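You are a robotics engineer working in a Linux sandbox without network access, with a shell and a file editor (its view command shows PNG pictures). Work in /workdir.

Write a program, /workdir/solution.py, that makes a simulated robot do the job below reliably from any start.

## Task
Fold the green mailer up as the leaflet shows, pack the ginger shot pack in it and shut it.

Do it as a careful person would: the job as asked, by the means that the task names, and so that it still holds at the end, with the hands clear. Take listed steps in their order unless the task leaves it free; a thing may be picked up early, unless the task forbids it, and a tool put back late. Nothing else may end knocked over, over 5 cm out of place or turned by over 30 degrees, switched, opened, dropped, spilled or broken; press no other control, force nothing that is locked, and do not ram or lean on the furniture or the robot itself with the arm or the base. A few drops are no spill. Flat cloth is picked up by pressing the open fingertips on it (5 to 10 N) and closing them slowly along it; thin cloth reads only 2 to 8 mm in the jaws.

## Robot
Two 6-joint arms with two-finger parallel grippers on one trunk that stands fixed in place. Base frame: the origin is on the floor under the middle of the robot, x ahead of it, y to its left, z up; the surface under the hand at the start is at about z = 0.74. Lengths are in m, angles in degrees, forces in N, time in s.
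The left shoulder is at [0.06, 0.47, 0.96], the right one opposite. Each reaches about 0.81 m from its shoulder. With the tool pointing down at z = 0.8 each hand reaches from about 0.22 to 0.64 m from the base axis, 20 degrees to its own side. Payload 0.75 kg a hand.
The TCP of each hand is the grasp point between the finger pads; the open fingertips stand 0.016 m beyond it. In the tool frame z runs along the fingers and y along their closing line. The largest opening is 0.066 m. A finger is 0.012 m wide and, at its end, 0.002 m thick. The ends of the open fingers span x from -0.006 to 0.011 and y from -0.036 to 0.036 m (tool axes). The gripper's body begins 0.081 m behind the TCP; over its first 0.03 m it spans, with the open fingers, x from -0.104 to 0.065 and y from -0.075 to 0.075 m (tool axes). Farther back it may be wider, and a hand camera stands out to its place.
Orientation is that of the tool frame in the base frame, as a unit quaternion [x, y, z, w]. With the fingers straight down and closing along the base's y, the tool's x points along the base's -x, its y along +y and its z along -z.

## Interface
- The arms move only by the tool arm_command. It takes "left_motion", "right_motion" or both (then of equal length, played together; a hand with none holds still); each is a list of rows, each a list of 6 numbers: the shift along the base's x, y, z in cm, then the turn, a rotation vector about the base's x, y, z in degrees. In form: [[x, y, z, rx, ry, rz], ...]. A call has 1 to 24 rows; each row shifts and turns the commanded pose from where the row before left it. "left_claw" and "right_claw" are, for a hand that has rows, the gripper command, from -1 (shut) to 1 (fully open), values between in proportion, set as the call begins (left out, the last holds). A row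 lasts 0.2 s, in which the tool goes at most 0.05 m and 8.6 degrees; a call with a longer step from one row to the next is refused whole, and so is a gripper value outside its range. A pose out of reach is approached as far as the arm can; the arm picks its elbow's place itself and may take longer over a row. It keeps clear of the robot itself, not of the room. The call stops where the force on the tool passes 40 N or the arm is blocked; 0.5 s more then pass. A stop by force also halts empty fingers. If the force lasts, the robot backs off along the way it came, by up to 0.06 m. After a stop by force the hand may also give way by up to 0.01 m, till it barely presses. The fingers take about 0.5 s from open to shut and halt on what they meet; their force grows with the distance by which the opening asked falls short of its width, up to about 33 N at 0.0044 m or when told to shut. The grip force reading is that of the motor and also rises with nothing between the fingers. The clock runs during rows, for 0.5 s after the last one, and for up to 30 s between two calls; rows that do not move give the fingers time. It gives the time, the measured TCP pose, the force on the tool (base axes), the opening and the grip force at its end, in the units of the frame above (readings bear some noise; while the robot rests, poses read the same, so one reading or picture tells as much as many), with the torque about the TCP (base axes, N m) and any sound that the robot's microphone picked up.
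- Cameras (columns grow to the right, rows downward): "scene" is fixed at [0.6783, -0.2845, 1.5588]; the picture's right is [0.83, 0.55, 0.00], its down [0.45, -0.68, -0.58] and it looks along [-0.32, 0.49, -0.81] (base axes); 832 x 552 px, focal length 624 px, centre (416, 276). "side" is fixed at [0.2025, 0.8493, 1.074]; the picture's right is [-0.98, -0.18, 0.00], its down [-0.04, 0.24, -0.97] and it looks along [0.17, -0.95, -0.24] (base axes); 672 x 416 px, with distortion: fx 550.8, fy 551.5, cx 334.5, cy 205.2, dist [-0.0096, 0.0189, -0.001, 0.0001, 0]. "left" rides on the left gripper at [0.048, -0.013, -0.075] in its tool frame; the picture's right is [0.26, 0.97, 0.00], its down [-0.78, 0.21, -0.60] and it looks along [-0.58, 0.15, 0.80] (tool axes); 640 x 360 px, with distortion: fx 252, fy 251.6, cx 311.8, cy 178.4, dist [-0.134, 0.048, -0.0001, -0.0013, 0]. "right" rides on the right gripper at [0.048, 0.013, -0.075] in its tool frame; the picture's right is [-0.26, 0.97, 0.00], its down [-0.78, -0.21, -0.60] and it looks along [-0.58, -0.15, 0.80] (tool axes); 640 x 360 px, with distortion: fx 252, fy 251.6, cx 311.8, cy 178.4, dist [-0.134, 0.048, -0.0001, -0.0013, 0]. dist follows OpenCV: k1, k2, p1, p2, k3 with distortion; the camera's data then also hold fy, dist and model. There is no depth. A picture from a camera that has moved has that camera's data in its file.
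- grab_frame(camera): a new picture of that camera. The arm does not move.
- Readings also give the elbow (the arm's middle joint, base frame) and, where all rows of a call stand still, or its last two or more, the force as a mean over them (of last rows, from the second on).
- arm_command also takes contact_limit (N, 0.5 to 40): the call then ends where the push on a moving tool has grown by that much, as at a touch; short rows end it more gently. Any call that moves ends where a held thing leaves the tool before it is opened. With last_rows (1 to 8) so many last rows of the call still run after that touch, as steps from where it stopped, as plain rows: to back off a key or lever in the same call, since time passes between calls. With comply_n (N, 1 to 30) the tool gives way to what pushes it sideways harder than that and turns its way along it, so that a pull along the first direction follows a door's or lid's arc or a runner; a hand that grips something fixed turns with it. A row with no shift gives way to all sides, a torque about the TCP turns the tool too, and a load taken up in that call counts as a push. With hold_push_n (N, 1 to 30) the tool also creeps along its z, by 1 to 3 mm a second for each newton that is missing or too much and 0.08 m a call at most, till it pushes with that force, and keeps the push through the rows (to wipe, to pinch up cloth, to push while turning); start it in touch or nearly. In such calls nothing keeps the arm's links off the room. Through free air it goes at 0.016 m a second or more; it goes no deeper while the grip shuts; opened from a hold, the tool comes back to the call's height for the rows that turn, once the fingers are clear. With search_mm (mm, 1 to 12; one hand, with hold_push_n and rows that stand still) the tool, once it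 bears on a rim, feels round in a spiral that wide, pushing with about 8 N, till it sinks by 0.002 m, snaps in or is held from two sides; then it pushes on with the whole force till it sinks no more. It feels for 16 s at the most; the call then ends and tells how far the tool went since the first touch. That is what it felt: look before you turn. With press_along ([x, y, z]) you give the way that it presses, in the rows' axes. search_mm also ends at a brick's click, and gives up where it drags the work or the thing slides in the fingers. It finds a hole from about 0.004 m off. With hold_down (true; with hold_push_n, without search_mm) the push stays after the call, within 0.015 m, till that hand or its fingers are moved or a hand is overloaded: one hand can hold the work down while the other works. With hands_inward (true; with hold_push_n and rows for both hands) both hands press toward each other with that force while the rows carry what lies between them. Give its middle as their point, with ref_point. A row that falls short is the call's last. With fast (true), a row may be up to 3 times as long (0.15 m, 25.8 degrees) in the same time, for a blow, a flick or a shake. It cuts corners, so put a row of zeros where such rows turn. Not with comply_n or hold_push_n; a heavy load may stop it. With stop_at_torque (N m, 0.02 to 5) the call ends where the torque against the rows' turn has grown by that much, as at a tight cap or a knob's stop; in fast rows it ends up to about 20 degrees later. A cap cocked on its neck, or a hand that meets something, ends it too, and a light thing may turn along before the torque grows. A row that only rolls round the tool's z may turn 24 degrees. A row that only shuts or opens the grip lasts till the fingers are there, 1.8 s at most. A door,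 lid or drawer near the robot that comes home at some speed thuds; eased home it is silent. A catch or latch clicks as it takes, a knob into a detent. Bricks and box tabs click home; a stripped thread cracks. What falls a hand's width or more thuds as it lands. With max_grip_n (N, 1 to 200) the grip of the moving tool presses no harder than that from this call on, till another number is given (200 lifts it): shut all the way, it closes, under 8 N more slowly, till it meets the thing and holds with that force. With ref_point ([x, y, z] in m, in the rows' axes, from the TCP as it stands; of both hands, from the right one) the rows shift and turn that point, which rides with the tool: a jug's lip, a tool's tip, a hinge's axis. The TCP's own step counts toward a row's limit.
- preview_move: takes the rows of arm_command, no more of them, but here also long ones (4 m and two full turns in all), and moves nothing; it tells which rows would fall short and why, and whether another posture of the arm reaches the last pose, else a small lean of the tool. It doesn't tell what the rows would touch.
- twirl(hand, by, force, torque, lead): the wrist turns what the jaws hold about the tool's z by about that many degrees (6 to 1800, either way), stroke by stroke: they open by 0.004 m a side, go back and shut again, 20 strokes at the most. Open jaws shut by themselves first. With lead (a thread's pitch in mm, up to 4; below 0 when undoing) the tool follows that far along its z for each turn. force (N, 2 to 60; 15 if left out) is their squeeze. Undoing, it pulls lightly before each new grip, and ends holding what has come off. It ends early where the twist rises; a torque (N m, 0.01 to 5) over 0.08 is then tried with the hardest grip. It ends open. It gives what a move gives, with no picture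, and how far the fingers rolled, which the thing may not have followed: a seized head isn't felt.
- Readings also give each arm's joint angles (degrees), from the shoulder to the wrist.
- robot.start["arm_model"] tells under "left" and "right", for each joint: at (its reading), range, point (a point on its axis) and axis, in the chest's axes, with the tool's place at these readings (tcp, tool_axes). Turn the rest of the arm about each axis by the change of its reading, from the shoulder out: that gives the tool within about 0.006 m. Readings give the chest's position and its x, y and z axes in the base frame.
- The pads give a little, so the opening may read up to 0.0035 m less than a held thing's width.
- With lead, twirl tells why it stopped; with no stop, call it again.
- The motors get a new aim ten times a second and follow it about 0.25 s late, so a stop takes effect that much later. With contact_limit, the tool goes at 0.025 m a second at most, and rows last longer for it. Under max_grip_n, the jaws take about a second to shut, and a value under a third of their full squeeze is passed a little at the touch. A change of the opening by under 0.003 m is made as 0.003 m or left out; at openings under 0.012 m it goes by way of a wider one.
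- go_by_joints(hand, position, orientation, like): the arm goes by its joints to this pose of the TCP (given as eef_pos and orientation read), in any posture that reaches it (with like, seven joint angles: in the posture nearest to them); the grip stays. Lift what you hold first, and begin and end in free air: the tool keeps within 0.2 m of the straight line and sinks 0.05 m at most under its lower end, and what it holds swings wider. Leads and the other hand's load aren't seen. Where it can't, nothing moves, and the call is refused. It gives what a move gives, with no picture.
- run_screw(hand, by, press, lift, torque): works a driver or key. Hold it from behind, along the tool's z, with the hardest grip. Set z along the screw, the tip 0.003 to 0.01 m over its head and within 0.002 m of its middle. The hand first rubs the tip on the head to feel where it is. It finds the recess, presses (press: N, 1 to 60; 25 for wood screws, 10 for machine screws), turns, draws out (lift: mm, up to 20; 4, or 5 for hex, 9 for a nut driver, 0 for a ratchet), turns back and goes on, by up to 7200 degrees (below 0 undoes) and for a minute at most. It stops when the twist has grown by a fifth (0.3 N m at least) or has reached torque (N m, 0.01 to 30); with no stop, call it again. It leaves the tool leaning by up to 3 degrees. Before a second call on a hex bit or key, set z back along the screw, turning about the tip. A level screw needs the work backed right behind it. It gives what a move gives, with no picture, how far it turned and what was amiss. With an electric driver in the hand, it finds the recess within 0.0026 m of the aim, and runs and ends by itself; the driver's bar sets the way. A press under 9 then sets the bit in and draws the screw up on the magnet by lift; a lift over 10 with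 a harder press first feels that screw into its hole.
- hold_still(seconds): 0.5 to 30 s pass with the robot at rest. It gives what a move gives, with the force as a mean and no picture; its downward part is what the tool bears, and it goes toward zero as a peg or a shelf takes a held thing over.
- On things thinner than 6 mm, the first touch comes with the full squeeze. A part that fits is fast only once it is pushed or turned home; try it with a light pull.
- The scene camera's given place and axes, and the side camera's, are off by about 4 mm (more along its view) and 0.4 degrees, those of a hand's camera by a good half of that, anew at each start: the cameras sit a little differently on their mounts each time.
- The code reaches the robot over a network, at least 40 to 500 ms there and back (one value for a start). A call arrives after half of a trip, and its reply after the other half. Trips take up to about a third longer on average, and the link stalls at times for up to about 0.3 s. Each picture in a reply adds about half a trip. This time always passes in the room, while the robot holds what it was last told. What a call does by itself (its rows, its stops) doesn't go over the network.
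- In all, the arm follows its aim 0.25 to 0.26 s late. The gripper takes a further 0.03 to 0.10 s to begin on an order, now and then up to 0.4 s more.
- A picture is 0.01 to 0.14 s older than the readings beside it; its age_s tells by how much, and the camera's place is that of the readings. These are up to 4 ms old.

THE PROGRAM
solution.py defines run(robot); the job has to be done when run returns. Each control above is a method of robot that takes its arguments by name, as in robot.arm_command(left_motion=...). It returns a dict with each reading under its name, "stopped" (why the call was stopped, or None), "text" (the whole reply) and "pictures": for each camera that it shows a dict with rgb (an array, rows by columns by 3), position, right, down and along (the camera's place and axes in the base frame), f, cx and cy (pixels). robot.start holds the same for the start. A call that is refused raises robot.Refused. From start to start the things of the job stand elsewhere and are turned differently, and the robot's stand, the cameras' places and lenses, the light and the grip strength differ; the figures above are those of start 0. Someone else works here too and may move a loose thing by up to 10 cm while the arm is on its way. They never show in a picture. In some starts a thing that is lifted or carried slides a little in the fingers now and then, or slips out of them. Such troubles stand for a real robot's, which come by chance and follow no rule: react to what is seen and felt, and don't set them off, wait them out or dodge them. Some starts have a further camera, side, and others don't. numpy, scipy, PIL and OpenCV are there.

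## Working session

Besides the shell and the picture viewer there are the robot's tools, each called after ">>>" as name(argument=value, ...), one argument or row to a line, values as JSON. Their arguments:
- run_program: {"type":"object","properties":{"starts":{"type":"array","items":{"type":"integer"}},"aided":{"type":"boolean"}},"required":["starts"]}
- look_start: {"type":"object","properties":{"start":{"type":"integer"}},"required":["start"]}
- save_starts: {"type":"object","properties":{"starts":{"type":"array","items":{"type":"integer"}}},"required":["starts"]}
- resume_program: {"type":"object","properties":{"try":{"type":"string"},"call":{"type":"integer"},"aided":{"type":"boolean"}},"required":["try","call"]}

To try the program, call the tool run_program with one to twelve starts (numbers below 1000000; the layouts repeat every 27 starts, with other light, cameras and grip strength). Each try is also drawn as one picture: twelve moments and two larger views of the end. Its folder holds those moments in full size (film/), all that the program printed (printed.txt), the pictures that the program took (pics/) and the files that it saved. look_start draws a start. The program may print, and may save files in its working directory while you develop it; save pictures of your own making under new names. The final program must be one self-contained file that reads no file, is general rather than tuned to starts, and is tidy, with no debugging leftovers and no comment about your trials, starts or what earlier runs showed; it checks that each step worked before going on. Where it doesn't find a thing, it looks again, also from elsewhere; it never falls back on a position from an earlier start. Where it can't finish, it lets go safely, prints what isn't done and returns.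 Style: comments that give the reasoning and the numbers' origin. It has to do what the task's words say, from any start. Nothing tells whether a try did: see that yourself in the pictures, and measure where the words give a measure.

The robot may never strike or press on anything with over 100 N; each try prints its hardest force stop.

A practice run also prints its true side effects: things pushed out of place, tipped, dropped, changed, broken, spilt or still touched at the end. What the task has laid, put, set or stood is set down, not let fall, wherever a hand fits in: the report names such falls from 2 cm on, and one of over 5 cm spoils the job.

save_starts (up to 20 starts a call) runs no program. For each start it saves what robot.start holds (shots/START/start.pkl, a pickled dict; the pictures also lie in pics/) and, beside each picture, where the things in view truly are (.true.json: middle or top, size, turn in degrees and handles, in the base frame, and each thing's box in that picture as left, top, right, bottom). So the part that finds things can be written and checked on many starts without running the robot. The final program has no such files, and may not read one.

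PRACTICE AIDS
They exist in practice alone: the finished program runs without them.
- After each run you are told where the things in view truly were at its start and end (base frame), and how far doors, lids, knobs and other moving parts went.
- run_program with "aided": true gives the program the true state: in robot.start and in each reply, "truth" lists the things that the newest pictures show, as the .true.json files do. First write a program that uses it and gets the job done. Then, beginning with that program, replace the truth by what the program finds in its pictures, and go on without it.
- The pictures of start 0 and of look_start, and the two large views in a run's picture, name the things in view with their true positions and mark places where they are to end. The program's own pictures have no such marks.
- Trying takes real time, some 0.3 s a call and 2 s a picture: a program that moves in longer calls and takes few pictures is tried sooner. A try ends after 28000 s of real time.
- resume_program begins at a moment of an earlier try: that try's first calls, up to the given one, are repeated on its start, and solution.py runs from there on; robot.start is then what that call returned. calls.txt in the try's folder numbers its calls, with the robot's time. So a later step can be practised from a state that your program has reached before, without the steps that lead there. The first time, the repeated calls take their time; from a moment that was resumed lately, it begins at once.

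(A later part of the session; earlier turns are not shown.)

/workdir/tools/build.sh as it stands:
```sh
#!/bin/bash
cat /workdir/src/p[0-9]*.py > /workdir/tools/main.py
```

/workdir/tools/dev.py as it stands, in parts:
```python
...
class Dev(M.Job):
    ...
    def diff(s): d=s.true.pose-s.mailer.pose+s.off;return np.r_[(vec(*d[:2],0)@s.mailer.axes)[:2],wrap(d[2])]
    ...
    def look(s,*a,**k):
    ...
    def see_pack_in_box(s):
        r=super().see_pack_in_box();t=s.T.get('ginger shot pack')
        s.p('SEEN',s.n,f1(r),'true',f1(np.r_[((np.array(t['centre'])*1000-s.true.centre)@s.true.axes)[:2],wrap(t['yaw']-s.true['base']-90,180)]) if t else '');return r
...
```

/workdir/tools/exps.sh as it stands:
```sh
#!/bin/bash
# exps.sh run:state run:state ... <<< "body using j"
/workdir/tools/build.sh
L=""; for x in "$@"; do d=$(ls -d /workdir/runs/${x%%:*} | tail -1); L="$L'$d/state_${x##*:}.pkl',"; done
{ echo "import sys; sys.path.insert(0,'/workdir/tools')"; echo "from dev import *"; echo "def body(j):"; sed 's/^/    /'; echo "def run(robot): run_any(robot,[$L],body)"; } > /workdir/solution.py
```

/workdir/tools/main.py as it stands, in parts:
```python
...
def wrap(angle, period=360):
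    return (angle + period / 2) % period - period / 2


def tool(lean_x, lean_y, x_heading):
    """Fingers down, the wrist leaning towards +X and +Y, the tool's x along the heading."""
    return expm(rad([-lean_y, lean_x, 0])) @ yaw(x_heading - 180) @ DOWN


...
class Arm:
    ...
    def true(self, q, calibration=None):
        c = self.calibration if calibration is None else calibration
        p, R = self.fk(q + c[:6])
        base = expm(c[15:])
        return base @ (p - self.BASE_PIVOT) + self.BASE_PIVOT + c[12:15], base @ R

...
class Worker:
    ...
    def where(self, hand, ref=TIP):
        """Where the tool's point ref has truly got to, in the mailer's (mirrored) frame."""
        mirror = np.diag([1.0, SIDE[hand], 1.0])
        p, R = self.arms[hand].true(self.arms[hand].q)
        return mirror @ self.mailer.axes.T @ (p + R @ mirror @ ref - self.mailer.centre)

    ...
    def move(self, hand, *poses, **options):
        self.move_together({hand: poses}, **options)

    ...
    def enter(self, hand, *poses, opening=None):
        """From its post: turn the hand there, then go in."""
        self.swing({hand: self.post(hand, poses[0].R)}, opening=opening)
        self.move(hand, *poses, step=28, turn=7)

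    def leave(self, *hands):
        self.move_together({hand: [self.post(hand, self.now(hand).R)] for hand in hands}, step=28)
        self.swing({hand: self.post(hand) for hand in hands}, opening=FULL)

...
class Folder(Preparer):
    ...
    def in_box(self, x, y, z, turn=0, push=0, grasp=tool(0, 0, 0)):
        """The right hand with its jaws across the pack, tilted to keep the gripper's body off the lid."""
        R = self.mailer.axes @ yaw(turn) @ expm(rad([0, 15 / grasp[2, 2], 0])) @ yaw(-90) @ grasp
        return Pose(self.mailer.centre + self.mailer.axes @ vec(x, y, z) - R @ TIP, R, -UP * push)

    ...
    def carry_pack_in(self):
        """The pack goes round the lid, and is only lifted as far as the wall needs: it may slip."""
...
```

>>> resume_program(
  try="084_start297",
  call=507,
  aided=true,
)

```text
start 297: the program ran to its end; ended at 1079 s after 95 calls; force stops 0; side effects: none; picture: runs/091_start297/film.png
truly, at the start (base frame, m): green mailer middle [0.283, 0.094, 0.741], turned -70.0 degrees; ginger shot pack middle [0.393, -0.127, 0.758], turned 5.0 degrees; green mailer inside top [0.287, 0.096, 0.743], turned -70.0 degrees; green mailer back wall middle [0.355, 0.121, 0.741], turned to -0.0 degrees (shut 90.0, open 0.0); green mailer left back ear middle [0.316, 0.221, 0.741], turned to 0.0 degrees (shut 90.0, open 0.0); green mailer left outer wall middle [0.244, 0.2, 0.741], turned to -0.0 degrees (shut 90.0, open 0.0); green mailer right front ear middle [0.25, -0.032, 0.741], turned to -0.0 degrees (shut 90.0, open 0.0); green mailer right wall top middle [0.332, -0.037, 0.741], turned to 0.0 degrees (shut 90.0, open 0.0); green mailer lid middle [0.425, 0.147, 0.741], turned to -0.0 degrees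 (shut 90.0, open 0.0); green mailer right inner wall middle [0.341, -0.062, 0.741], turned to 0.0 degrees (shut 90.0, open 0.0); green mailer right outer wall middle [0.322, -0.011, 0.741], turned to 0.0 degrees (shut 90.0, open 0.0); green mailer left wall top middle [0.234, 0.226, 0.741], turned to 0.0 degrees (shut 90.0, open 0.0); green mailer left lid wing middle [0.393, 0.236, 0.741], turned to 0.0 degrees (shut 90.0, open 0.0); green mailer front wall middle [0.211, 0.068, 0.741], turned to 0.0 degrees (shut 90.0, open 0.0); green mailer left inner wall middle [0.225, 0.251, 0.741], turned to 0.0 degrees (shut 90.0, open 0.0); green mailer left front ear middle [0.175, 0.169, 0.741], turned to -0.0 degrees (shut 90.0, open 0.0)
truly, at the end (base frame, m): green mailer middle [0.353, -0.004, 0.741], turned -90.0 degrees; ginger shot pack middle [0.362, -0.015, 0.761], turned 90.0 degrees; green mailer inside top [0.357, -0.004, 0.743], turned -90.0 degrees; green mailer right lid wing middle [0.405, -0.098, 0.842], turned to 1.4 degrees (shut 90.0, open 0.0); kale wad middle [0.381, -0.25, 0.764], turned -85.0 degrees; green mailer left lid wing middle [0.407, 0.09, 0.842], turned to 1.2 degrees (shut 90.0, open 0.0); pineapple cube middle [0.31, -0.275, 0.764], turned -111.0 degrees; green mailer right wall top middle [0.352, -0.089, 0.79], turned to 82.9 degrees (shut 90.0, open 0.0); green mailer left wall top middle [0.353, 0.081, 0.79], turned to 88.7 degrees (shut 90.0, open 0.0); kale wad middle [0.377, -0.307, 0.764], turned -98.0 degrees; green mailer right outer wall middle [0.352, -0.092, 0.766], turned to 89.4 degrees (shut 90.0, open 0.0); green mailer right inner wall middle [0.352, -0.085, 0.767], turned to 96.2 degrees (shut 90.0, open 0.0);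 green mailer right front ear middle [0.322, -0.089, 0.764], turned to 89.4 degrees (shut 90.0, open 0.0); green mailer left outer wall middle [0.353, 0.085, 0.766], turned to 89.4 degrees (shut 90.0, open 0.0); green mailer right back ear middle [0.382, -0.089, 0.764], turned to 89.4 degrees (shut 90.0, open 0.0); green mailer left front ear middle [0.323, 0.082, 0.764], turned to 89.4 degrees (shut 90.0, open 0.0)
truly, parts that move: green mailer back wall turns from 90 (shut) to 0 (open) degrees: -0 at the start, -0 to 89.4 on the way, 89.4 at the end; green mailer left back ear turns from 90 (shut) to 0 (open) degrees: 0 at the start, 0 to 89.4 on the way, 89.4 at the end; green mailer left outer wall turns from 90 (shut) to 0 (open) degrees: -0 at the start, -0 to 89.4 on the way, 89.4 at the end; green mailer right front ear turns from 90 (shut) to 0 (open) degrees: -0 at the start, -0 to 89.4 on the way, 89.4 at the end; green mailer right wall top turns from 90 (shut) to 0 (open) degrees: 0 at the start, 0 to 82.9 on the way, 82.9 at the end; green mailer lid turns from 90 (shut) to 0 (open) degrees: -0 at the start, -0.4 to 0.6 on the way, -0.3 at the end; green mailer right inner wall turns from 90 (shut) to 0 (open) degrees: 0 at the start, 0 to 96.3 on the way, 96.2 at the end; green mailer right outer wall turns from 90 (shut) to 0 (open) degrees: 0 at the start, 0 to 89.4 on the way, 89.4 at the end
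```

>>> resume_program(
  try="084_start322",
  call=532,
  aided=true,
)

```text
start 322: the program ran to its end; ended at 1182 s after 94 calls; force stops 0; side effects: none; picture: runs/092_start322/film.png
truly, at the start (base frame, m): green mailer middle [0.284, 0.126, 0.741], turned -80.0 degrees; ginger shot pack middle [0.513, -0.018, 0.758], turned 21.0 degrees; green mailer inside top [0.288, 0.127, 0.743], turned -80.0 degrees; green mailer left lid wing middle [0.418, 0.246, 0.741], turned to 0.0 degrees (shut 90.0, open 0.0); green mailer left back ear middle [0.339, 0.246, 0.741], turned to 0.0 degrees (shut 90.0, open 0.0); green mailer tuck flap middle [0.503, 0.166, 0.741], turned to 0.0 degrees (shut 90.0, open 0.0); green mailer lid middle [0.433, 0.154, 0.741], turned to -0.0 degrees (shut 90.0, open 0.0); green mailer right wall top middle [0.309, -0.011, 0.741], turned to 0.0 degrees (shut 90.0, open 0.0); green mailer back wall middle [0.36, 0.14, 0.741], turned to -0.0 degrees (shut 90.0, open 0.0); green mailer right inner wall middle [0.314, -0.038, 0.741], turned to 0.0 degrees (shut 90.0, open 0.0); green mailer left inner wall middle [0.254, 0.29, 0.741], turned to 0.0 degrees (shut 90.0, open 0.0); green mailer right outer wall middle [0.304, 0.016, 0.741], turned to 0.0 degrees (shut 90.0, open 0.0); green mailer left wall top middle [0.259, 0.264, 0.741], turned to 0.0 degrees (shut 90.0, open 0.0); green mailer right front ear middle [0.23, 0.007, 0.741], turned to -0.0 degrees (shut 90.0, open 0.0); green mailer left outer wall middle [0.264, 0.237, 0.741], turned to -0.0 degrees (shut 90.0, open 0.0); green mailer right back ear middle [0.378, 0.034, 0.741], turned to 0.0 degrees (shut 90.0, open 0.0)
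truly, at the end (base frame, m): green mailer middle [0.343, -0.014, 0.741], turned -91.0 degrees; ginger shot pack middle [0.353, -0.028, 0.761], turned 90.0 degrees; pineapple cube middle [0.36, -0.225, 0.764], turned -111.0 degrees; green mailer right lid wing middle [0.397, -0.109, 0.842], turned to 1.4 degrees (shut 90.0, open 0.0); green mailer left lid wing middle [0.399, 0.08, 0.842], turned to 1.1 degrees (shut 90.0, open 0.0); pineapple cube middle [0.355, -0.285, 0.764], turned -97.0 degrees; green mailer right wall top middle [0.343, -0.099, 0.789], turned to 93.4 degrees (shut 90.0, open 0.0); kale wad middle [0.431, -0.2, 0.764], turned -85.0 degrees; kale wad middle [0.427, -0.257, 0.764], turned -98.0 degrees; green mailer left wall top middle [0.344, 0.071, 0.79], turned to 86.7 degrees (shut 90.0, open 0.0); small chopping board middle [0.395, -0.285, 0.746], turned -90.0 degrees; green mailer right outer wall middle [0.343, -0.102, 0.766], turned to 89.4 degrees (shut 90.0, open 0.0); green mailer right front ear middle [0.312, -0.099, 0.764], turned to 89.4 degrees (shut 90.0, open 0.0); green mailer right inner wall middle [0.343, -0.095, 0.765], turned to 85.8 degrees (shut 90.0, open 0.0); green mailer right back ear middle [0.373, -0.099, 0.764], turned to 89.4 degrees (shut 90.0, open 0.0); green mailer left outer wall middle [0.344, 0.075, 0.766], turned to 89.4 degrees (shut 90.0, open 0.0)
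truly, parts that move: green mailer left lid wing turns from 90 (shut) to 0 (open) degrees: 0 at the start, 0 to 1.1 on the way, 1.1 at the end; green mailer left back ear turns from 90 (shut) to 0 (open) degrees: 0 at the start, 0 to 89.4 on the way, 89.4 at the end; green mailer tuck flap turns from 90 (shut) to 0 (open) degrees: 0 at the start, 0 to 0.9 on the way, 0.9 at the end; green mailer lid turns from 90 (shut) to 0 (open) degrees: -0 at the start, -1.4 to 0.7 on the way, -1.3 at the end; green mailer right wall top turns from 90 (shut) to 0 (open) degrees: 0 at the start, 0 to 93.4 on the way, 93.4 at the end; green mailer back wall turns from 90 (shut) to 0 (open) degrees: -0 at the start, -0 to 89.4 on the way, 89.4 at the end; green mailer right inner wall turns from 90 (shut) to 0 (open) degrees: 0 at the start, 0 to 85.8 on the way, 85.8 at the end; green mailer left inner wall turns from 90 (shut) to 0 (open) degrees: 0 at the start, 0 to 92.5 on the way, 92.5 at the end
```

```bash
cd /workdir; for d in $(ls -d runs/* | tail -2); do echo "== $d"; grep -E "OFFSET|SEEN|TROUBLE|STOP|widen_gap|Error" $d/log.txt | cut -c1-140 | head -30; done
```

```text
== runs/091_start297
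OFFSET 5
SEEN 528 3.2,4.3,0.8 true 3.1,5.1,-0.0
. 534 widen_gap:1764 l(0,74,46) e(-3,0,-2) w0/22 | -2,-0,0
. 535 widen_gap:1765 l(3,73,35) e(-0,0,0) w0/22 | -2,-0,0
  536 widen_gap:1768 l(2,74,32) e(-1,1,-3) w4/0 | -3,6,-0 pack(5,-4,21,1,t0)
. 537 widen_gap:1769 l(3,71,50) e(0,-1,-0) w4/0 | -3,6,-0
. 538 widen_gap:1770 l(6,99,91) e(3,-1,1) w4/0 | -3,6,-0
SEEN 546 3.9,-4.0,1.0 true 4.9,-3.8,0.8
. 552 widen_gap:1764 r(3,74,46) e(-1,-0,-2) w0/21 | -2,1,0
. 553 widen_gap:1765 r(3,72,35) e(-1,-1,-0) w0/21 | -2,1,0
  554 widen_gap:1768 r(2,72,34) e(-2,-1,-1) w4/0 | -4,-5,1 pack(6,8,21,-0,t0)
. 555 widen_gap:1769 r(2,72,48) e(-2,0,-2) w4/0 | -4,-5,1
. 556 widen_gap:1770 r(3,98,91) e(-1,-2,1) w4/0 | -4,-5,1
SEEN 564 5.5,7.4,0.2 true 6.2,8.0,-0.0
. 570 widen_gap:1764 l(5,72,49) e(0,-2,1) w0/20 | -2,-1,0
. 571 widen_gap:1765 l(4,72,34) e(-1,-1,-1) w0/20 | -2,-1,0
  572 widen_gap:1768 l(4,72,33) e(-1,-1,-2) w2/0 | -3,6,-1 pack(9,-15,21,1,t0)
. 573 widen_gap:1769 l(5,71,50) e(-0,-1,-0) w2/0 | -3,6,-1
. 574 widen_gap:1770 l(4,99,91) e(-1,-1,1) w2/0 | -4,6,-1
SEEN 582 9.3,-16.6,0.7 true 8.9,-14.9,1.0
. 588 widen_gap:1764 r(4,74,48) e(-1,-0,-0) w0/22 | -1,0,0
  589 widen_gap:1765 r(4,73,41) e(-1,0,6) w0/22 | -1,1,0
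  590 widen_gap:1768 r(5,72,41) e(0,-1,6) w4/1 | -1,-3,1
. 591 widen_gap:1769 r(5,71,49) e(0,-1,-1) w4/0 | -1,-3,1
. 592 widen_gap:1770 r(6,98,91) e(1,-1,1) w4/0 | -1,-3,1
== runs/092_start322
OFFSET -10
SEEN 552 5.5,-8.4,0.2 true 4.5,-8.0,-0.8
. 558 widen_gap:1764 r(4,75,47) e(-1,0,-1) w0/17 | -1,-0,0
. 559 widen_gap:1765 r(3,73,36) e(-2,0,1) w0/17 | -1,-0,0
  560 widen_gap:1768 r(3,74,36) e(-2,1,1) w4/0 | -2,-5,1 pack(7,10,21,-1,t0)
. 561 widen_gap:1769 r(5,71,50) e(-0,-1,0) w4/0 | -2,-5,1
. 562 widen_gap:1770 r(4,99,91) e(-1,-1,1) w4/0 | -2,-5,1
SEEN 570 7.4,10.6,-1.1 true 7.2,10.4,-1.1
. 576 widen_gap:1764 l(5,74,49) e(-1,0,1) w0/15 | -1,-0,0
. 577 widen_gap:1765 l(4,73,38) e(-1,0,3) w0/15 | -1,-0,0
  578 widen_gap:1768 l(4,73,38) e(-1,0,3) w6/0 | -2,4,-1 pack(10,-16,21,2,t0)
. 579 widen_gap:1769 l(5,71,51) e(0,-1,1) w6/0 | -2,4,-0
. 580 widen_gap:1770 l(6,100,91) e(1,-0,1) w6/0 | -2,4,-1
SEEN 588 10.6,-16.2,0.6 true 9.5,-16.6,1.3
. 594 widen_gap:1764 r(5,73,48) e(0,-1,0) w0/16 | -1,1,-0
  595 widen_gap:1765 r(5,72,40) e(-0,-0,5) w0/17 | -1,1,-0
  596 widen_gap:1768 r(5,73,41) e(-0,-0,6) w4/0 | -1,-1,0
. 597 widen_gap:1769 r(5,71,50) e(0,-1,0) w4/0 | -1,-1,0
. 598 widen_gap:1770 r(5,99,90) e(0,-1,0) w4/0 | -1,-1,0
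SEEN 606 10.5,-15.6,0.8 true 9.6,-14.2,0.9
. 612 widen_gap:1764 r(4,74,48) e(-1,0,-0) w0/16 | -1,-0,0
  613 widen_gap:1765 r(6,72,40) e(1,-1,5) w0/16 | -1,0,0
  614 widen_gap:1768 r(6,71,41) e(1,-1,6) w10/0 | -1,-2,0
  615 widen_gap:1769 r(5,70,50) e(0,-2,-0) w10/0 | -1,-2,1 pack(10,-14,21,0,t0)
. 616 widen_gap:1770 r(6,98,90) e(1,-2,-0) w10/0 | -1,-2,1
```

```bash
cd /workdir; tools/exps.sh 084_start297:8 084_start322:8 <<'E'
off={507:7,532:-10}[j.n]
j.look(shift=8)
tp=Dev.take_pack
def take(s):
    R,b=tp(s);return R,b+off
Dev.take_pack=take
j.carry_pack_in();j.verbose=0
def rel():
    t=j.T['ginger shot pack'];return f1(np.r_[((np.array(t['centre'])*1000-j.true.centre)@j.true.axes)[:2],wrap(t['yaw']-j.true['base']-90,180)])
for mode in('wedge','push','push'):
    x,y,turn=j.see_pack_in_box();hand=LEFT if y>0 else RIGHT
    j.move(RIGHT,j.in_box(-16,-150,100));j.leave(RIGHT)
    at=lambda y,z:j.at(hand,(min(x,5),y,z),tool(-12,0,0))
    j.enter(hand,at(100,90),at(74,70),opening=0);j.move(hand,at(74,48),step=8)
    way=[(73,z) for z in range(36,11,-3)] if mode=='wedge' else [(73,30)]+[(y,30) for y in range(70,54,-3)]
    for y,z in way:
        j.move(hand,at(y,z),step=3,touching=True);j.p('X',mode,hand,y,z,'at',f1(j.where(hand)),'box',f1(j.diff()),'pack',rel())
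    j.move(hand,at(72,50),step=5,touching=True);j.move(hand,at(74,70),at(100,90));j.leave(hand)
    j.enter(RIGHT,j.in_box(-16,-150,100),opening=FULL)
j.see_pack_in_box()
E
```

```text
(no output)
```

>>> resume_program(
  try="084_start297",
  call=507,
  aided=true,
)

```text
start 297: the program ran to its end; ended at 969 s after 35 calls; force stops 0; side effects: gift left inner is still touched; gift shots is still touched; picture: runs/093_start297/film.png
truly, at the start (base frame, m): green mailer middle [0.283, 0.094, 0.741], turned -70.0 degrees; ginger shot pack middle [0.393, -0.127, 0.758], turned 5.0 degrees; green mailer inside top [0.287, 0.096, 0.743], turned -70.0 degrees; green mailer back wall middle [0.355, 0.121, 0.741], turned to -0.0 degrees (shut 90.0, open 0.0); green mailer left back ear middle [0.316, 0.221, 0.741], turned to 0.0 degrees (shut 90.0, open 0.0); green mailer left outer wall middle [0.244, 0.2, 0.741], turned to -0.0 degrees (shut 90.0, open 0.0); green mailer right front ear middle [0.25, -0.032, 0.741], turned to -0.0 degrees (shut 90.0, open 0.0); green mailer right wall top middle [0.332, -0.037, 0.741], turned to 0.0 degrees (shut 90.0, open 0.0); green mailer lid middle [0.425, 0.147, 0.741], turned to -0.0 degrees (shut 90.0, open 0.0); green mailer right inner wall middle [0.341, -0.062, 0.741], turned to 0.0 degrees (shut 90.0, open 0.0); green mailer right outer wall middle [0.322, -0.011, 0.741], turned to 0.0 degrees (shut 90.0, open 0.0); green mailer left wall top middle [0.234, 0.226, 0.741], turned to 0.0 degrees (shut 90.0, open 0.0); green mailer left lid wing middle [0.393, 0.236, 0.741], turned to 0.0 degrees (shut 90.0, open 0.0); green mailer front wall middle [0.211, 0.068, 0.741], turned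 to 0.0 degrees (shut 90.0, open 0.0); green mailer left inner wall middle [0.225, 0.251, 0.741], turned to 0.0 degrees (shut 90.0, open 0.0); green mailer left front ear middle [0.175, 0.169, 0.741], turned to -0.0 degrees (shut 90.0, open 0.0)
truly, at the end (base frame, m): green mailer middle [0.357, -0.01, 0.741], turned -90.0 degrees; ginger shot pack middle [0.36, -0.004, 0.76], turned 89.0 degrees; green mailer inside top [0.361, -0.01, 0.743], turned -90.0 degrees; green mailer left wall top middle [0.358, 0.075, 0.79], turned to 88.7 degrees (shut 90.0, open 0.0); green mailer left inner wall middle [0.358, 0.071, 0.766], turned to 90.4 degrees (shut 90.0, open 0.0); green mailer left outer wall middle [0.358, 0.078, 0.766], turned to 89.4 degrees (shut 90.0, open 0.0); green mailer left front ear middle [0.327, 0.075, 0.764], turned to 89.4 degrees (shut 90.0, open 0.0); green mailer left back ear middle [0.388, 0.075, 0.764], turned to 89.4 degrees (shut 90.0, open 0.0); green mailer left lid wing middle [0.412, 0.084, 0.842], turned to 1.2 degrees (shut 90.0, open 0.0); green mailer front wall middle [0.304, -0.01, 0.765], turned to 89.4 degrees (shut 90.0, open 0.0); green mailer back wall middle [0.41, -0.01, 0.766], turned to 89.4 degrees (shut 90.0, open 0.0); green mailer lid middle [0.412, -0.01, 0.84], turned to -1.1 degrees (shut 90.0, open 0.0); kale wad middle [0.381, -0.25, 0.764], turned -85.0 degrees; green mailer right lid wing middle [0.411, -0.105, 0.842], turned to 1.4 degrees (shut 90.0, open 0.0); pineapple cube middle [0.31, -0.275, 0.764], turned -111.0 degrees; green mailer tuck flap middle [0.413, -0.011, 0.912], turned to 0.9 degrees (shut 90.0, open 0.0)
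truly, parts that move: green mailer back wall turns from 90 (shut) to 0 (open) degrees: -0 at the start, -0 to 89.4 on the way, 89.4 at the end; green mailer left back ear turns from 90 (shut) to 0 (open) degrees: 0 at the start, 0 to 89.4 on the way, 89.4 at the end; green mailer left outer wall turns from 90 (shut) to 0 (open) degrees: -0 at the start, -0 to 89.4 on the way, 89.4 at the end; green mailer right front ear turns from 90 (shut) to 0 (open) degrees: -0 at the start, -0 to 89.4 on the way, 89.4 at the end; green mailer right wall top turns from 90 (shut) to 0 (open) degrees: 0 at the start, 0 to 82.8 on the way, 82.8 at the end; green mailer lid turns from 90 (shut) to 0 (open) degrees: -0 at the start, -1.1 to 0.6 on the way, -1.1 at the end; green mailer right inner wall turns from 90 (shut) to 0 (open) degrees: 0 at the start, 0 to 96.3 on the way, 96.3 at the end; green mailer right outer wall turns from 90 (shut) to 0 (open) degrees: 0 at the start, 0 to 89.4 on the way, 89.4 at the end
```

>>> resume_program(
  try="084_start322",
  call=532,
  aided=true,
)

```text
start 322: the program ran to its end; ended at 1064 s after 33 calls; force stops 0; side effects: gift right inner is still touched; gift shots is still touched; picture: runs/094_start322/film.png
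truly, at the start (base frame, m): green mailer middle [0.284, 0.126, 0.741], turned -80.0 degrees; ginger shot pack middle [0.513, -0.018, 0.758], turned 21.0 degrees; green mailer inside top [0.288, 0.127, 0.743], turned -80.0 degrees; green mailer left lid wing middle [0.418, 0.246, 0.741], turned to 0.0 degrees (shut 90.0, open 0.0); green mailer left back ear middle [0.339, 0.246, 0.741], turned to 0.0 degrees (shut 90.0, open 0.0); green mailer tuck flap middle [0.503, 0.166, 0.741], turned to 0.0 degrees (shut 90.0, open 0.0); green mailer lid middle [0.433, 0.154, 0.741], turned to -0.0 degrees (shut 90.0, open 0.0); green mailer right wall top middle [0.309, -0.011, 0.741], turned to 0.0 degrees (shut 90.0, open 0.0); green mailer back wall middle [0.36, 0.14, 0.741], turned to -0.0 degrees (shut 90.0, open 0.0); green mailer right inner wall middle [0.314, -0.038, 0.741], turned to 0.0 degrees (shut 90.0, open 0.0); green mailer left inner wall middle [0.254, 0.29, 0.741], turned to 0.0 degrees (shut 90.0, open 0.0); green mailer right outer wall middle [0.304, 0.016, 0.741], turned to 0.0 degrees (shut 90.0, open 0.0); green mailer left wall top middle [0.259, 0.264, 0.741], turned to 0.0 degrees (shut 90.0, open 0.0); green mailer right front ear middle [0.23, 0.007, 0.741], turned to -0.0 degrees (shut 90.0, open 0.0); green mailer left outer wall middle [0.264, 0.237, 0.741], turned to -0.0 degrees (shut 90.0, open 0.0); green mailer right back ear middle [0.378, 0.034, 0.741], turned to 0.0 degrees (shut 90.0, open 0.0)
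truly, at the end (base frame, m): green mailer middle [0.348, -0.006, 0.741], turned -88.0 degrees; ginger shot pack middle [0.353, -0.013, 0.76], turned 92.0 degrees; green mailer inside top [0.352, -0.005, 0.743], turned -88.0 degrees; green mailer right wall top middle [0.35, -0.091, 0.789], turned to 93.4 degrees (shut 90.0, open 0.0); green mailer right inner wall middle [0.35, -0.087, 0.765], turned to 85.8 degrees (shut 90.0, open 0.0); green mailer right outer wall middle [0.35, -0.094, 0.766], turned to 89.4 degrees (shut 90.0, open 0.0); green mailer right front ear middle [0.32, -0.091, 0.764], turned to 89.4 degrees (shut 90.0, open 0.0); green mailer right back ear middle [0.38, -0.09, 0.764], turned to 89.4 degrees (shut 90.0, open 0.0); green mailer right lid wing middle [0.405, -0.098, 0.842], turned to 1.4 degrees (shut 90.0, open 0.0); green mailer front wall middle [0.295, -0.007, 0.765], turned to 89.5 degrees (shut 90.0, open 0.0); green mailer back wall middle [0.4, -0.004, 0.766], turned to 89.4 degrees (shut 90.0, open 0.0); green mailer lid middle [0.402, -0.004, 0.84], turned to -1.4 degrees (shut 90.0, open 0.0); green mailer left lid wing middle [0.4, 0.09, 0.842], turned to 1.1 degrees (shut 90.0, open 0.0); pineapple cube middle [0.36, -0.225, 0.764], turned -111.0 degrees; kale wad middle [0.431, -0.2, 0.764], turned -85.0 degrees; green mailer tuck flap middle [0.405, -0.004, 0.912], turned to 0.9 degrees (shut 90.0, open 0.0)
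truly, parts that move: green mailer left lid wing turns from 90 (shut) to 0 (open) degrees: 0 at the start, 0 to 1.1 on the way, 1.1 at the end; green mailer left back ear turns from 90 (shut) to 0 (open) degrees: 0 at the start, 0 to 89.4 on the way, 89.4 at the end; green mailer tuck flap turns from 90 (shut) to 0 (open) degrees: 0 at the start, 0 to 0.9 on the way, 0.9 at the end; green mailer lid turns from 90 (shut) to 0 (open) degrees: -0 at the start, -1.4 to 0.7 on the way, -1.4 at the end; green mailer right wall top turns from 90 (shut) to 0 (open) degrees: 0 at the start, 0 to 93.4 on the way, 93.4 at the end; green mailer back wall turns from 90 (shut) to 0 (open) degrees: -0 at the start, -0 to 89.4 on the way, 89.4 at the end; green mailer right inner wall turns from 90 (shut) to 0 (open) degrees: 0 at the start, 0 to 85.8 on the way, 85.8 at the end; green mailer left inner wall turns from 90 (shut) to 0 (open) degrees: 0 at the start, 0 to 92.5 on the way, 92.5 at the end
```

```bash
cd /workdir; for d in $(ls -d runs/* | tail -2); do echo "== $d"; grep -E "^X|SEEN|TROUBLE|STOP|Error|Trouble" $d/log.txt | cut -c1-110 | head -32; done
```

```text
== runs/093_start297
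SEEN 528 3.2,6.5,-0.8 true 3.1,7.0,-1.0
X wedge left 73 36 at 2.0,73.6,36.4 box -1.6,-0.2,0.2 pack 3.1,7.0,-1.0
X wedge left 73 33 at 2.1,72.7,34.4 box -1.6,-0.2,0.2 pack 3.1,7.0,-1.0
X wedge left 73 30 at 2.4,71.9,33.2 box -1.6,-0.2,0.2 pack 3.1,7.0,-1.0
X wedge left 73 27 at 2.6,71.5,32.4 box -1.6,-0.2,0.2 pack 3.1,7.0,-1.0
X wedge left 73 24 at 3.1,71.1,32.2 box -1.6,-0.8,0.1 pack 3.2,6.5,-0.8
X wedge left 73 21 at 3.6,70.6,32.2 box -1.2,-1.2,0.1 pack 2.7,7.0,-0.8
X wedge left 73 18 at 4.0,69.9,32.1 box -0.8,-1.6,-0.1 pack 3.3,6.4,-0.6
    raise Trouble(f"the {hand} hand has not got to where it was sent")
main.Trouble: the left hand has not got to where it was sent
== runs/094_start322
SEEN 552 6.0,-9.3,-0.0 true 4.7,-8.1,-0.3
X wedge right 73 36 at 2.3,73.6,36.2 box -0.7,0.1,0.1 pack 4.6,-8.0,-0.1
X wedge right 73 33 at 2.5,73.2,35.4 box -0.7,0.1,0.1 pack 4.6,-8.0,-0.1
X wedge right 73 30 at 3.0,72.7,35.2 box -0.5,0.3,0.0 pack 5.4,-8.2,-0.0
X wedge right 73 27 at 3.9,71.9,35.2 box 0.3,1.1,0.1 pack 4.5,-8.0,-0.1
X wedge right 73 24 at 4.2,71.4,35.0 box 0.2,1.5,0.4 pack 5.6,-8.5,0.6
X wedge right 73 21 at 5.4,70.1,35.1 box 1.3,2.8,0.3 pack 4.6,-7.8,0.7
    raise Trouble(f"the {hand} hand has not got to where it was sent")
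main.Trouble: the right hand has not got to where it was sent
```

```bash
cd /workdir; wc -l src/*; grep -n "def \|^class " src/p6_folds.py src/p7_job.py src/p5_setup.py src/p4_worker.py src/p2_arm.py; cat tools/exps.sh; cat tools/sol.sh
```

```text
   200 src/p1_geometry.py
   203 src/p2_arm.py
   344 src/p3_vision.py
   205 src/p4_worker.py
   305 src/p5_setup.py
   669 src/p6_folds.py
   120 src/p7_job.py
  2046 total
src/p6_folds.py:8:class Edge:
src/p6_folds.py:11:    def __init__(self, work, hand, crease, outward, point, inward, force):
src/p6_folds.py:17:    def turned(self, angle, point):
src/p6_folds.py:21:    def finger(self, R, opening):
src/p6_folds.py:25:    def catch(self, R, push):
src/p6_folds.py:32:        def at(before, height, force=NO_FORCE):
src/p6_folds.py:42:    def lift(self, R, top, push, last_push):
src/p6_folds.py:46:        def at(angle, share=1, gap=0):
src/p6_folds.py:55:    def use(self, opening, table):
src/p6_folds.py:59:    def under(self, angle, share=0, gap=0):
src/p6_folds.py:75:    def get_under(self, angle):
src/p6_folds.py:81:    def sweep(self, angles, share=0, gap=0, step=10):
src/p6_folds.py:86:class Folder(Preparer):
src/p6_folds.py:89:    def hover(self, hand, pose, opening):
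src/p6_folds.py:97:    def hold_down(self, hand, x, y, R, force, opening=0):
src/p6_folds.py:101:        def at(z, push=0):
src/p6_folds.py:109:    def lift_off(self, hand, shift=(0, 10, 80)):
src/p6_folds.py:112:    def raise_edge(self, name, edge, R, top, push, last_push, least):
src/p6_folds.py:127:    def let_spring_back(self, wall):
src/p6_folds.py:139:    def fold_front(self):
src/p6_folds.py:161:    def start_back(self):
src/p6_folds.py:181:    def fold_back(self):
src/p6_folds.py:201:    def pinch_front(self, hand, y, R, z=16, opening=40):
src/p6_folds.py:203:        def at(z, x=-WALL_X, frame=None):
src/p6_folds.py:214:    def release_front(self, hand, opening=40):
src/p6_folds.py:219:    def carry(self, goal):
src/p6_folds.py:233:    def push_ear(self, hand, wall, table, first, last, hold):
src/p6_folds.py:239:        def at(angle, gap=0, push=0):
src/p6_folds.py:260:    def fold_ears(self, hand):
src/p6_folds.py:276:    def square_back(self, hand):
src/p6_folds.py:286:    def curl_side(self, hand):
src/p6_folds.py:296:        def at(angle, push, up=edge.force, gap=0):
src/p6_folds.py:308:    def outer_pad(self, hand, opening, y, z, lean, force=(0, 0)):
src/p6_folds.py:313:    def raise_side(self, hand):
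src/p6_folds.py:315:        def at(y, z, lean_y, force=(0, 0), lean_x=0):
src/p6_folds.py:318:        def on(angle, push=3):
src/p6_folds.py:335:    def straddle(self, hand, opening, y, z, lean_y=0, force=(0, 0)):
src/p6_folds.py:339:    def roll_side(self, hand):
src/p6_folds.py:345:        def back_of_finger(y, z, lean_y=27, x_heading=0, force=(0, 0)):
src/p6_folds.py:367:    def latch_side(self, hand):
src/p6_folds.py:387:    def press_side(self, hand, x):
src/p6_folds.py:389:        def at(z, push=0):
src/p6_folds.py:399:    def fold_side(self, hand):
src/p6_folds.py:400:        def bent(*names):
src/p6_folds.py:403:        def stays_up():
src/p6_folds.py:406:        def again():
src/p6_folds.py:450:    def pack_in_box(self):
src/p6_folds.py:453:    def in_box(self, x, y, z, turn=0, push=0, grasp=tool(0, 0, 0)):
src/p6_folds.py:458:    def set_pack_down(self, y, grasp):
src/p6_folds.py:466:    def carry_pack_in(self):
src/p6_folds.py:476:    def see_pack_in_box(self):
src/p6_folds.py:487:    def straighten_pack(self, x, y, turn):
src/p6_folds.py:498:    def widen_gap(self, hand, x, gap):
src/p6_folds.py:503:        def at(y, z):
src/p6_folds.py:516:    def put_pack_in(self):
src/p6_folds.py:547:    def hold_tuck(self, hand):
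src/p6_folds.py:551:        def at(y, z, push=0):
src/p6_folds.py:563:    def release_tuck(self, hand):
src/p6_folds.py:569:    def squeeze_wing(self, hand):
src/p6_folds.py:573:        def at(opening, x, y, force=(0, 0)):
src/p6_folds.py:585:    def release_wing(self, hand, opening):
src/p6_folds.py:590:    def fold_left_wing(self):
src/p6_folds.py:597:    def on_lid(self, angle, lean, finger, opening, up, out, force=(0, 0), y=-30):
src/p6_folds.py:603:    def fold_right_wing(self):
src/p6_folds.py:609:        def on_tuck(x, z, lean_x, force=(0, 0), y=-30):
src/p6_folds.py:626:    def shut_lid(self):
src/p6_folds.py:628:        def cage(angle, opening=28, up=92, force=(0.5, 5), y=-30):
src/p6_folds.py:632:        def slope():
src/p6_folds.py:654:    def press_lid(self, seconds):
src/p6_folds.py:663:    def press_lid_again(self):
src/p7_job.py:7:class Job(Folder):
src/p7_job.py:10:    def back_off(self):
src/p7_job.py:31:    def stand_by(self):
src/p7_job.py:41:    def bring(self, place, leeway):
src/p7_job.py:61:    def attempt(self, stage, tries=4):
src/p7_job.py:80:    def stages(self):
src/p7_job.py:81:        def fold(what, place, step, least, *folds):
src/p7_job.py:84:        def ears(hand):
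src/p7_job.py:88:        def side(hand, place):
src/p7_job.py:110:def run(robot):
src/p5_setup.py:16:def between(a, b, step=(10, 10, 3)):
src/p5_setup.py:21:class Preparer(Worker):
src/p5_setup.py:24:    def __init__(self, robot):
src/p5_setup.py:31:    def find_blank(self):
src/p5_setup.py:46:    def survey_pose(self, hand, R):
src/p5_setup.py:54:    def calibrate(self, leans):
src/p5_setup.py:78:    def find_pack(self):
src/p5_setup.py:95:    def pack_pose(self, pack, R, height):
src/p5_setup.py:100:    def from_shoulder(self, pack):
src/p5_setup.py:106:    def pack_grasp(self, pack, mailer):
src/p5_setup.py:120:    def pull_pack(self):
src/p5_setup.py:125:        def at(R, nearer, z, push=0):
src/p5_setup.py:138:    def grip_pack(self, pack, R):
src/p5_setup.py:159:    def take_pack(self):
src/p5_setup.py:175:    def work_area(self):
src/p5_setup.py:177:        def slide(mailer, goal):
src/p5_setup.py:180:        def zone(place, x0, x1, width):
src/p5_setup.py:200:    def clutter(self):
src/p5_setup.py:212:    def parking_place(self):
src/p5_setup.py:219:        def room(tree, places):
src/p5_setup.py:237:    def park_pack(self, place):
src/p5_setup.py:250:    def release_pack(self, opening):
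src/p5_setup.py:254:    def drag_blank(self, goal, push=18):
src/p5_setup.py:259:        def press(hand, spot, lean, pose, z, force=0):
src/p5_setup.py:263:        def choose(hand, goal):
src/p5_setup.py:280:        def both(pose, z, force=0):
src/p5_setup.py:298:    def get_ready(self):
src/p4_worker.py:8:class Worker:
src/p4_worker.py:13:    def __init__(self, robot):
src/p4_worker.py:23:    def call(self, name, **arguments):
src/p4_worker.py:36:    def wait(self, seconds):
src/p4_worker.py:39:    def at(self, hand, point, R, ref=TIP, force=NO_FORCE, frame=None):
src/p4_worker.py:46:    def where(self, hand, ref=TIP):
src/p4_worker.py:52:    def now(self, hand, shift=NO_FORCE, force=NO_FORCE):
src/p4_worker.py:58:    def reaches(self, hand, poses, spare=22):
src/p4_worker.py:67:    def clears(self, poses, mailer):
src/p4_worker.py:72:    def move(self, hand, *poses, **options):
src/p4_worker.py:75:    def move_together(self, paths, step=15, turn=5, **options):
src/p4_worker.py:90:    def swing(self, poses, **options):
src/p4_worker.py:98:    def play(self, paths, opening=None, still=1, touching=False, carrying=False, **options):
src/p4_worker.py:143:    def grip(self, hand, opening, still=3, **options):
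src/p4_worker.py:147:    def lean(self, hand, force):
src/p4_worker.py:150:    def post(self, hand, R=None):
src/p4_worker.py:157:    def enter(self, hand, *poses, opening=None):
src/p4_worker.py:162:    def leave(self, *hands):
src/p4_worker.py:166:    def picture(self, name):
src/p4_worker.py:176:    def expect(self, name, angle, spread):
src/p4_worker.py:179:    def look(self, shift=4):
src/p2_arm.py:13:def tip_corners(opening=0, finger=0):
src/p2_arm.py:20:def leading(R, direction, corners):
src/p2_arm.py:26:class Arm:
src/p2_arm.py:42:    def __init__(self, start, hand):
src/p2_arm.py:64:    def chain(self, q):
src/p2_arm.py:74:    def fk(self, q):
src/p2_arm.py:77:    def jacobian(self, q):
src/p2_arm.py:81:    def true(self, q, calibration=None):
src/p2_arm.py:87:    def camera(self, q, position, axes, calibration=None):
src/p2_arm.py:93:    def fingers(self):
src/p2_arm.py:100:    def solve(self, p, R, seed):
src/p2_arm.py:117:    def check(self, q):
src/p2_arm.py:124:    def stretch(self, q):
src/p2_arm.py:128:    def posture(self, p, R):
src/p2_arm.py:141:    def read(self, reply):
src/p2_arm.py:152:    def gravity(self, q):
src/p2_arm.py:160:    def band(self, q, push=0):
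src/p2_arm.py:164:    def restart(self):
src/p2_arm.py:174:    def give(self, q, force):
src/p2_arm.py:178:    def astray(self):
src/p2_arm.py:183:    def row(self, q, force):
src/p2_arm.py:192:    def learn(self, travel):
#!/bin/bash
# exps.sh run:state run:state ... <<< "body using j"
/workdir/tools/build.sh
L=""; for x in "$@"; do d=$(ls -d /workdir/runs/${x%%:*} | tail -1); L="$L'$d/state_${x##*:}.pkl',"; done
{ echo "import sys; sys.path.insert(0,'/workdir/tools')"; echo "from dev import *"; echo "def body(j):"; sed 's/^/    /'; echo "def run(robot): run_any(robot,[$L],body)"; } > /workdir/solution.py
#!/bin/bash
# sol.sh first last [run]  : dev solution; with run, resumes from that run's state_<first>.pkl
/workdir/tools/build.sh
st="None"; [ -n "$3" ] && d=$(ls -d /workdir/runs/$3* | tail -1) && st="'$d/state_$1.pkl'" && echo $d $(grep "^== $1 " $d/log.txt)
cat > /workdir/solution.py <<F
import sys; sys.path.insert(0,'/workdir/tools')
from dev import *
def run(robot): run_dev(robot,$1,$2,$st)
F
```

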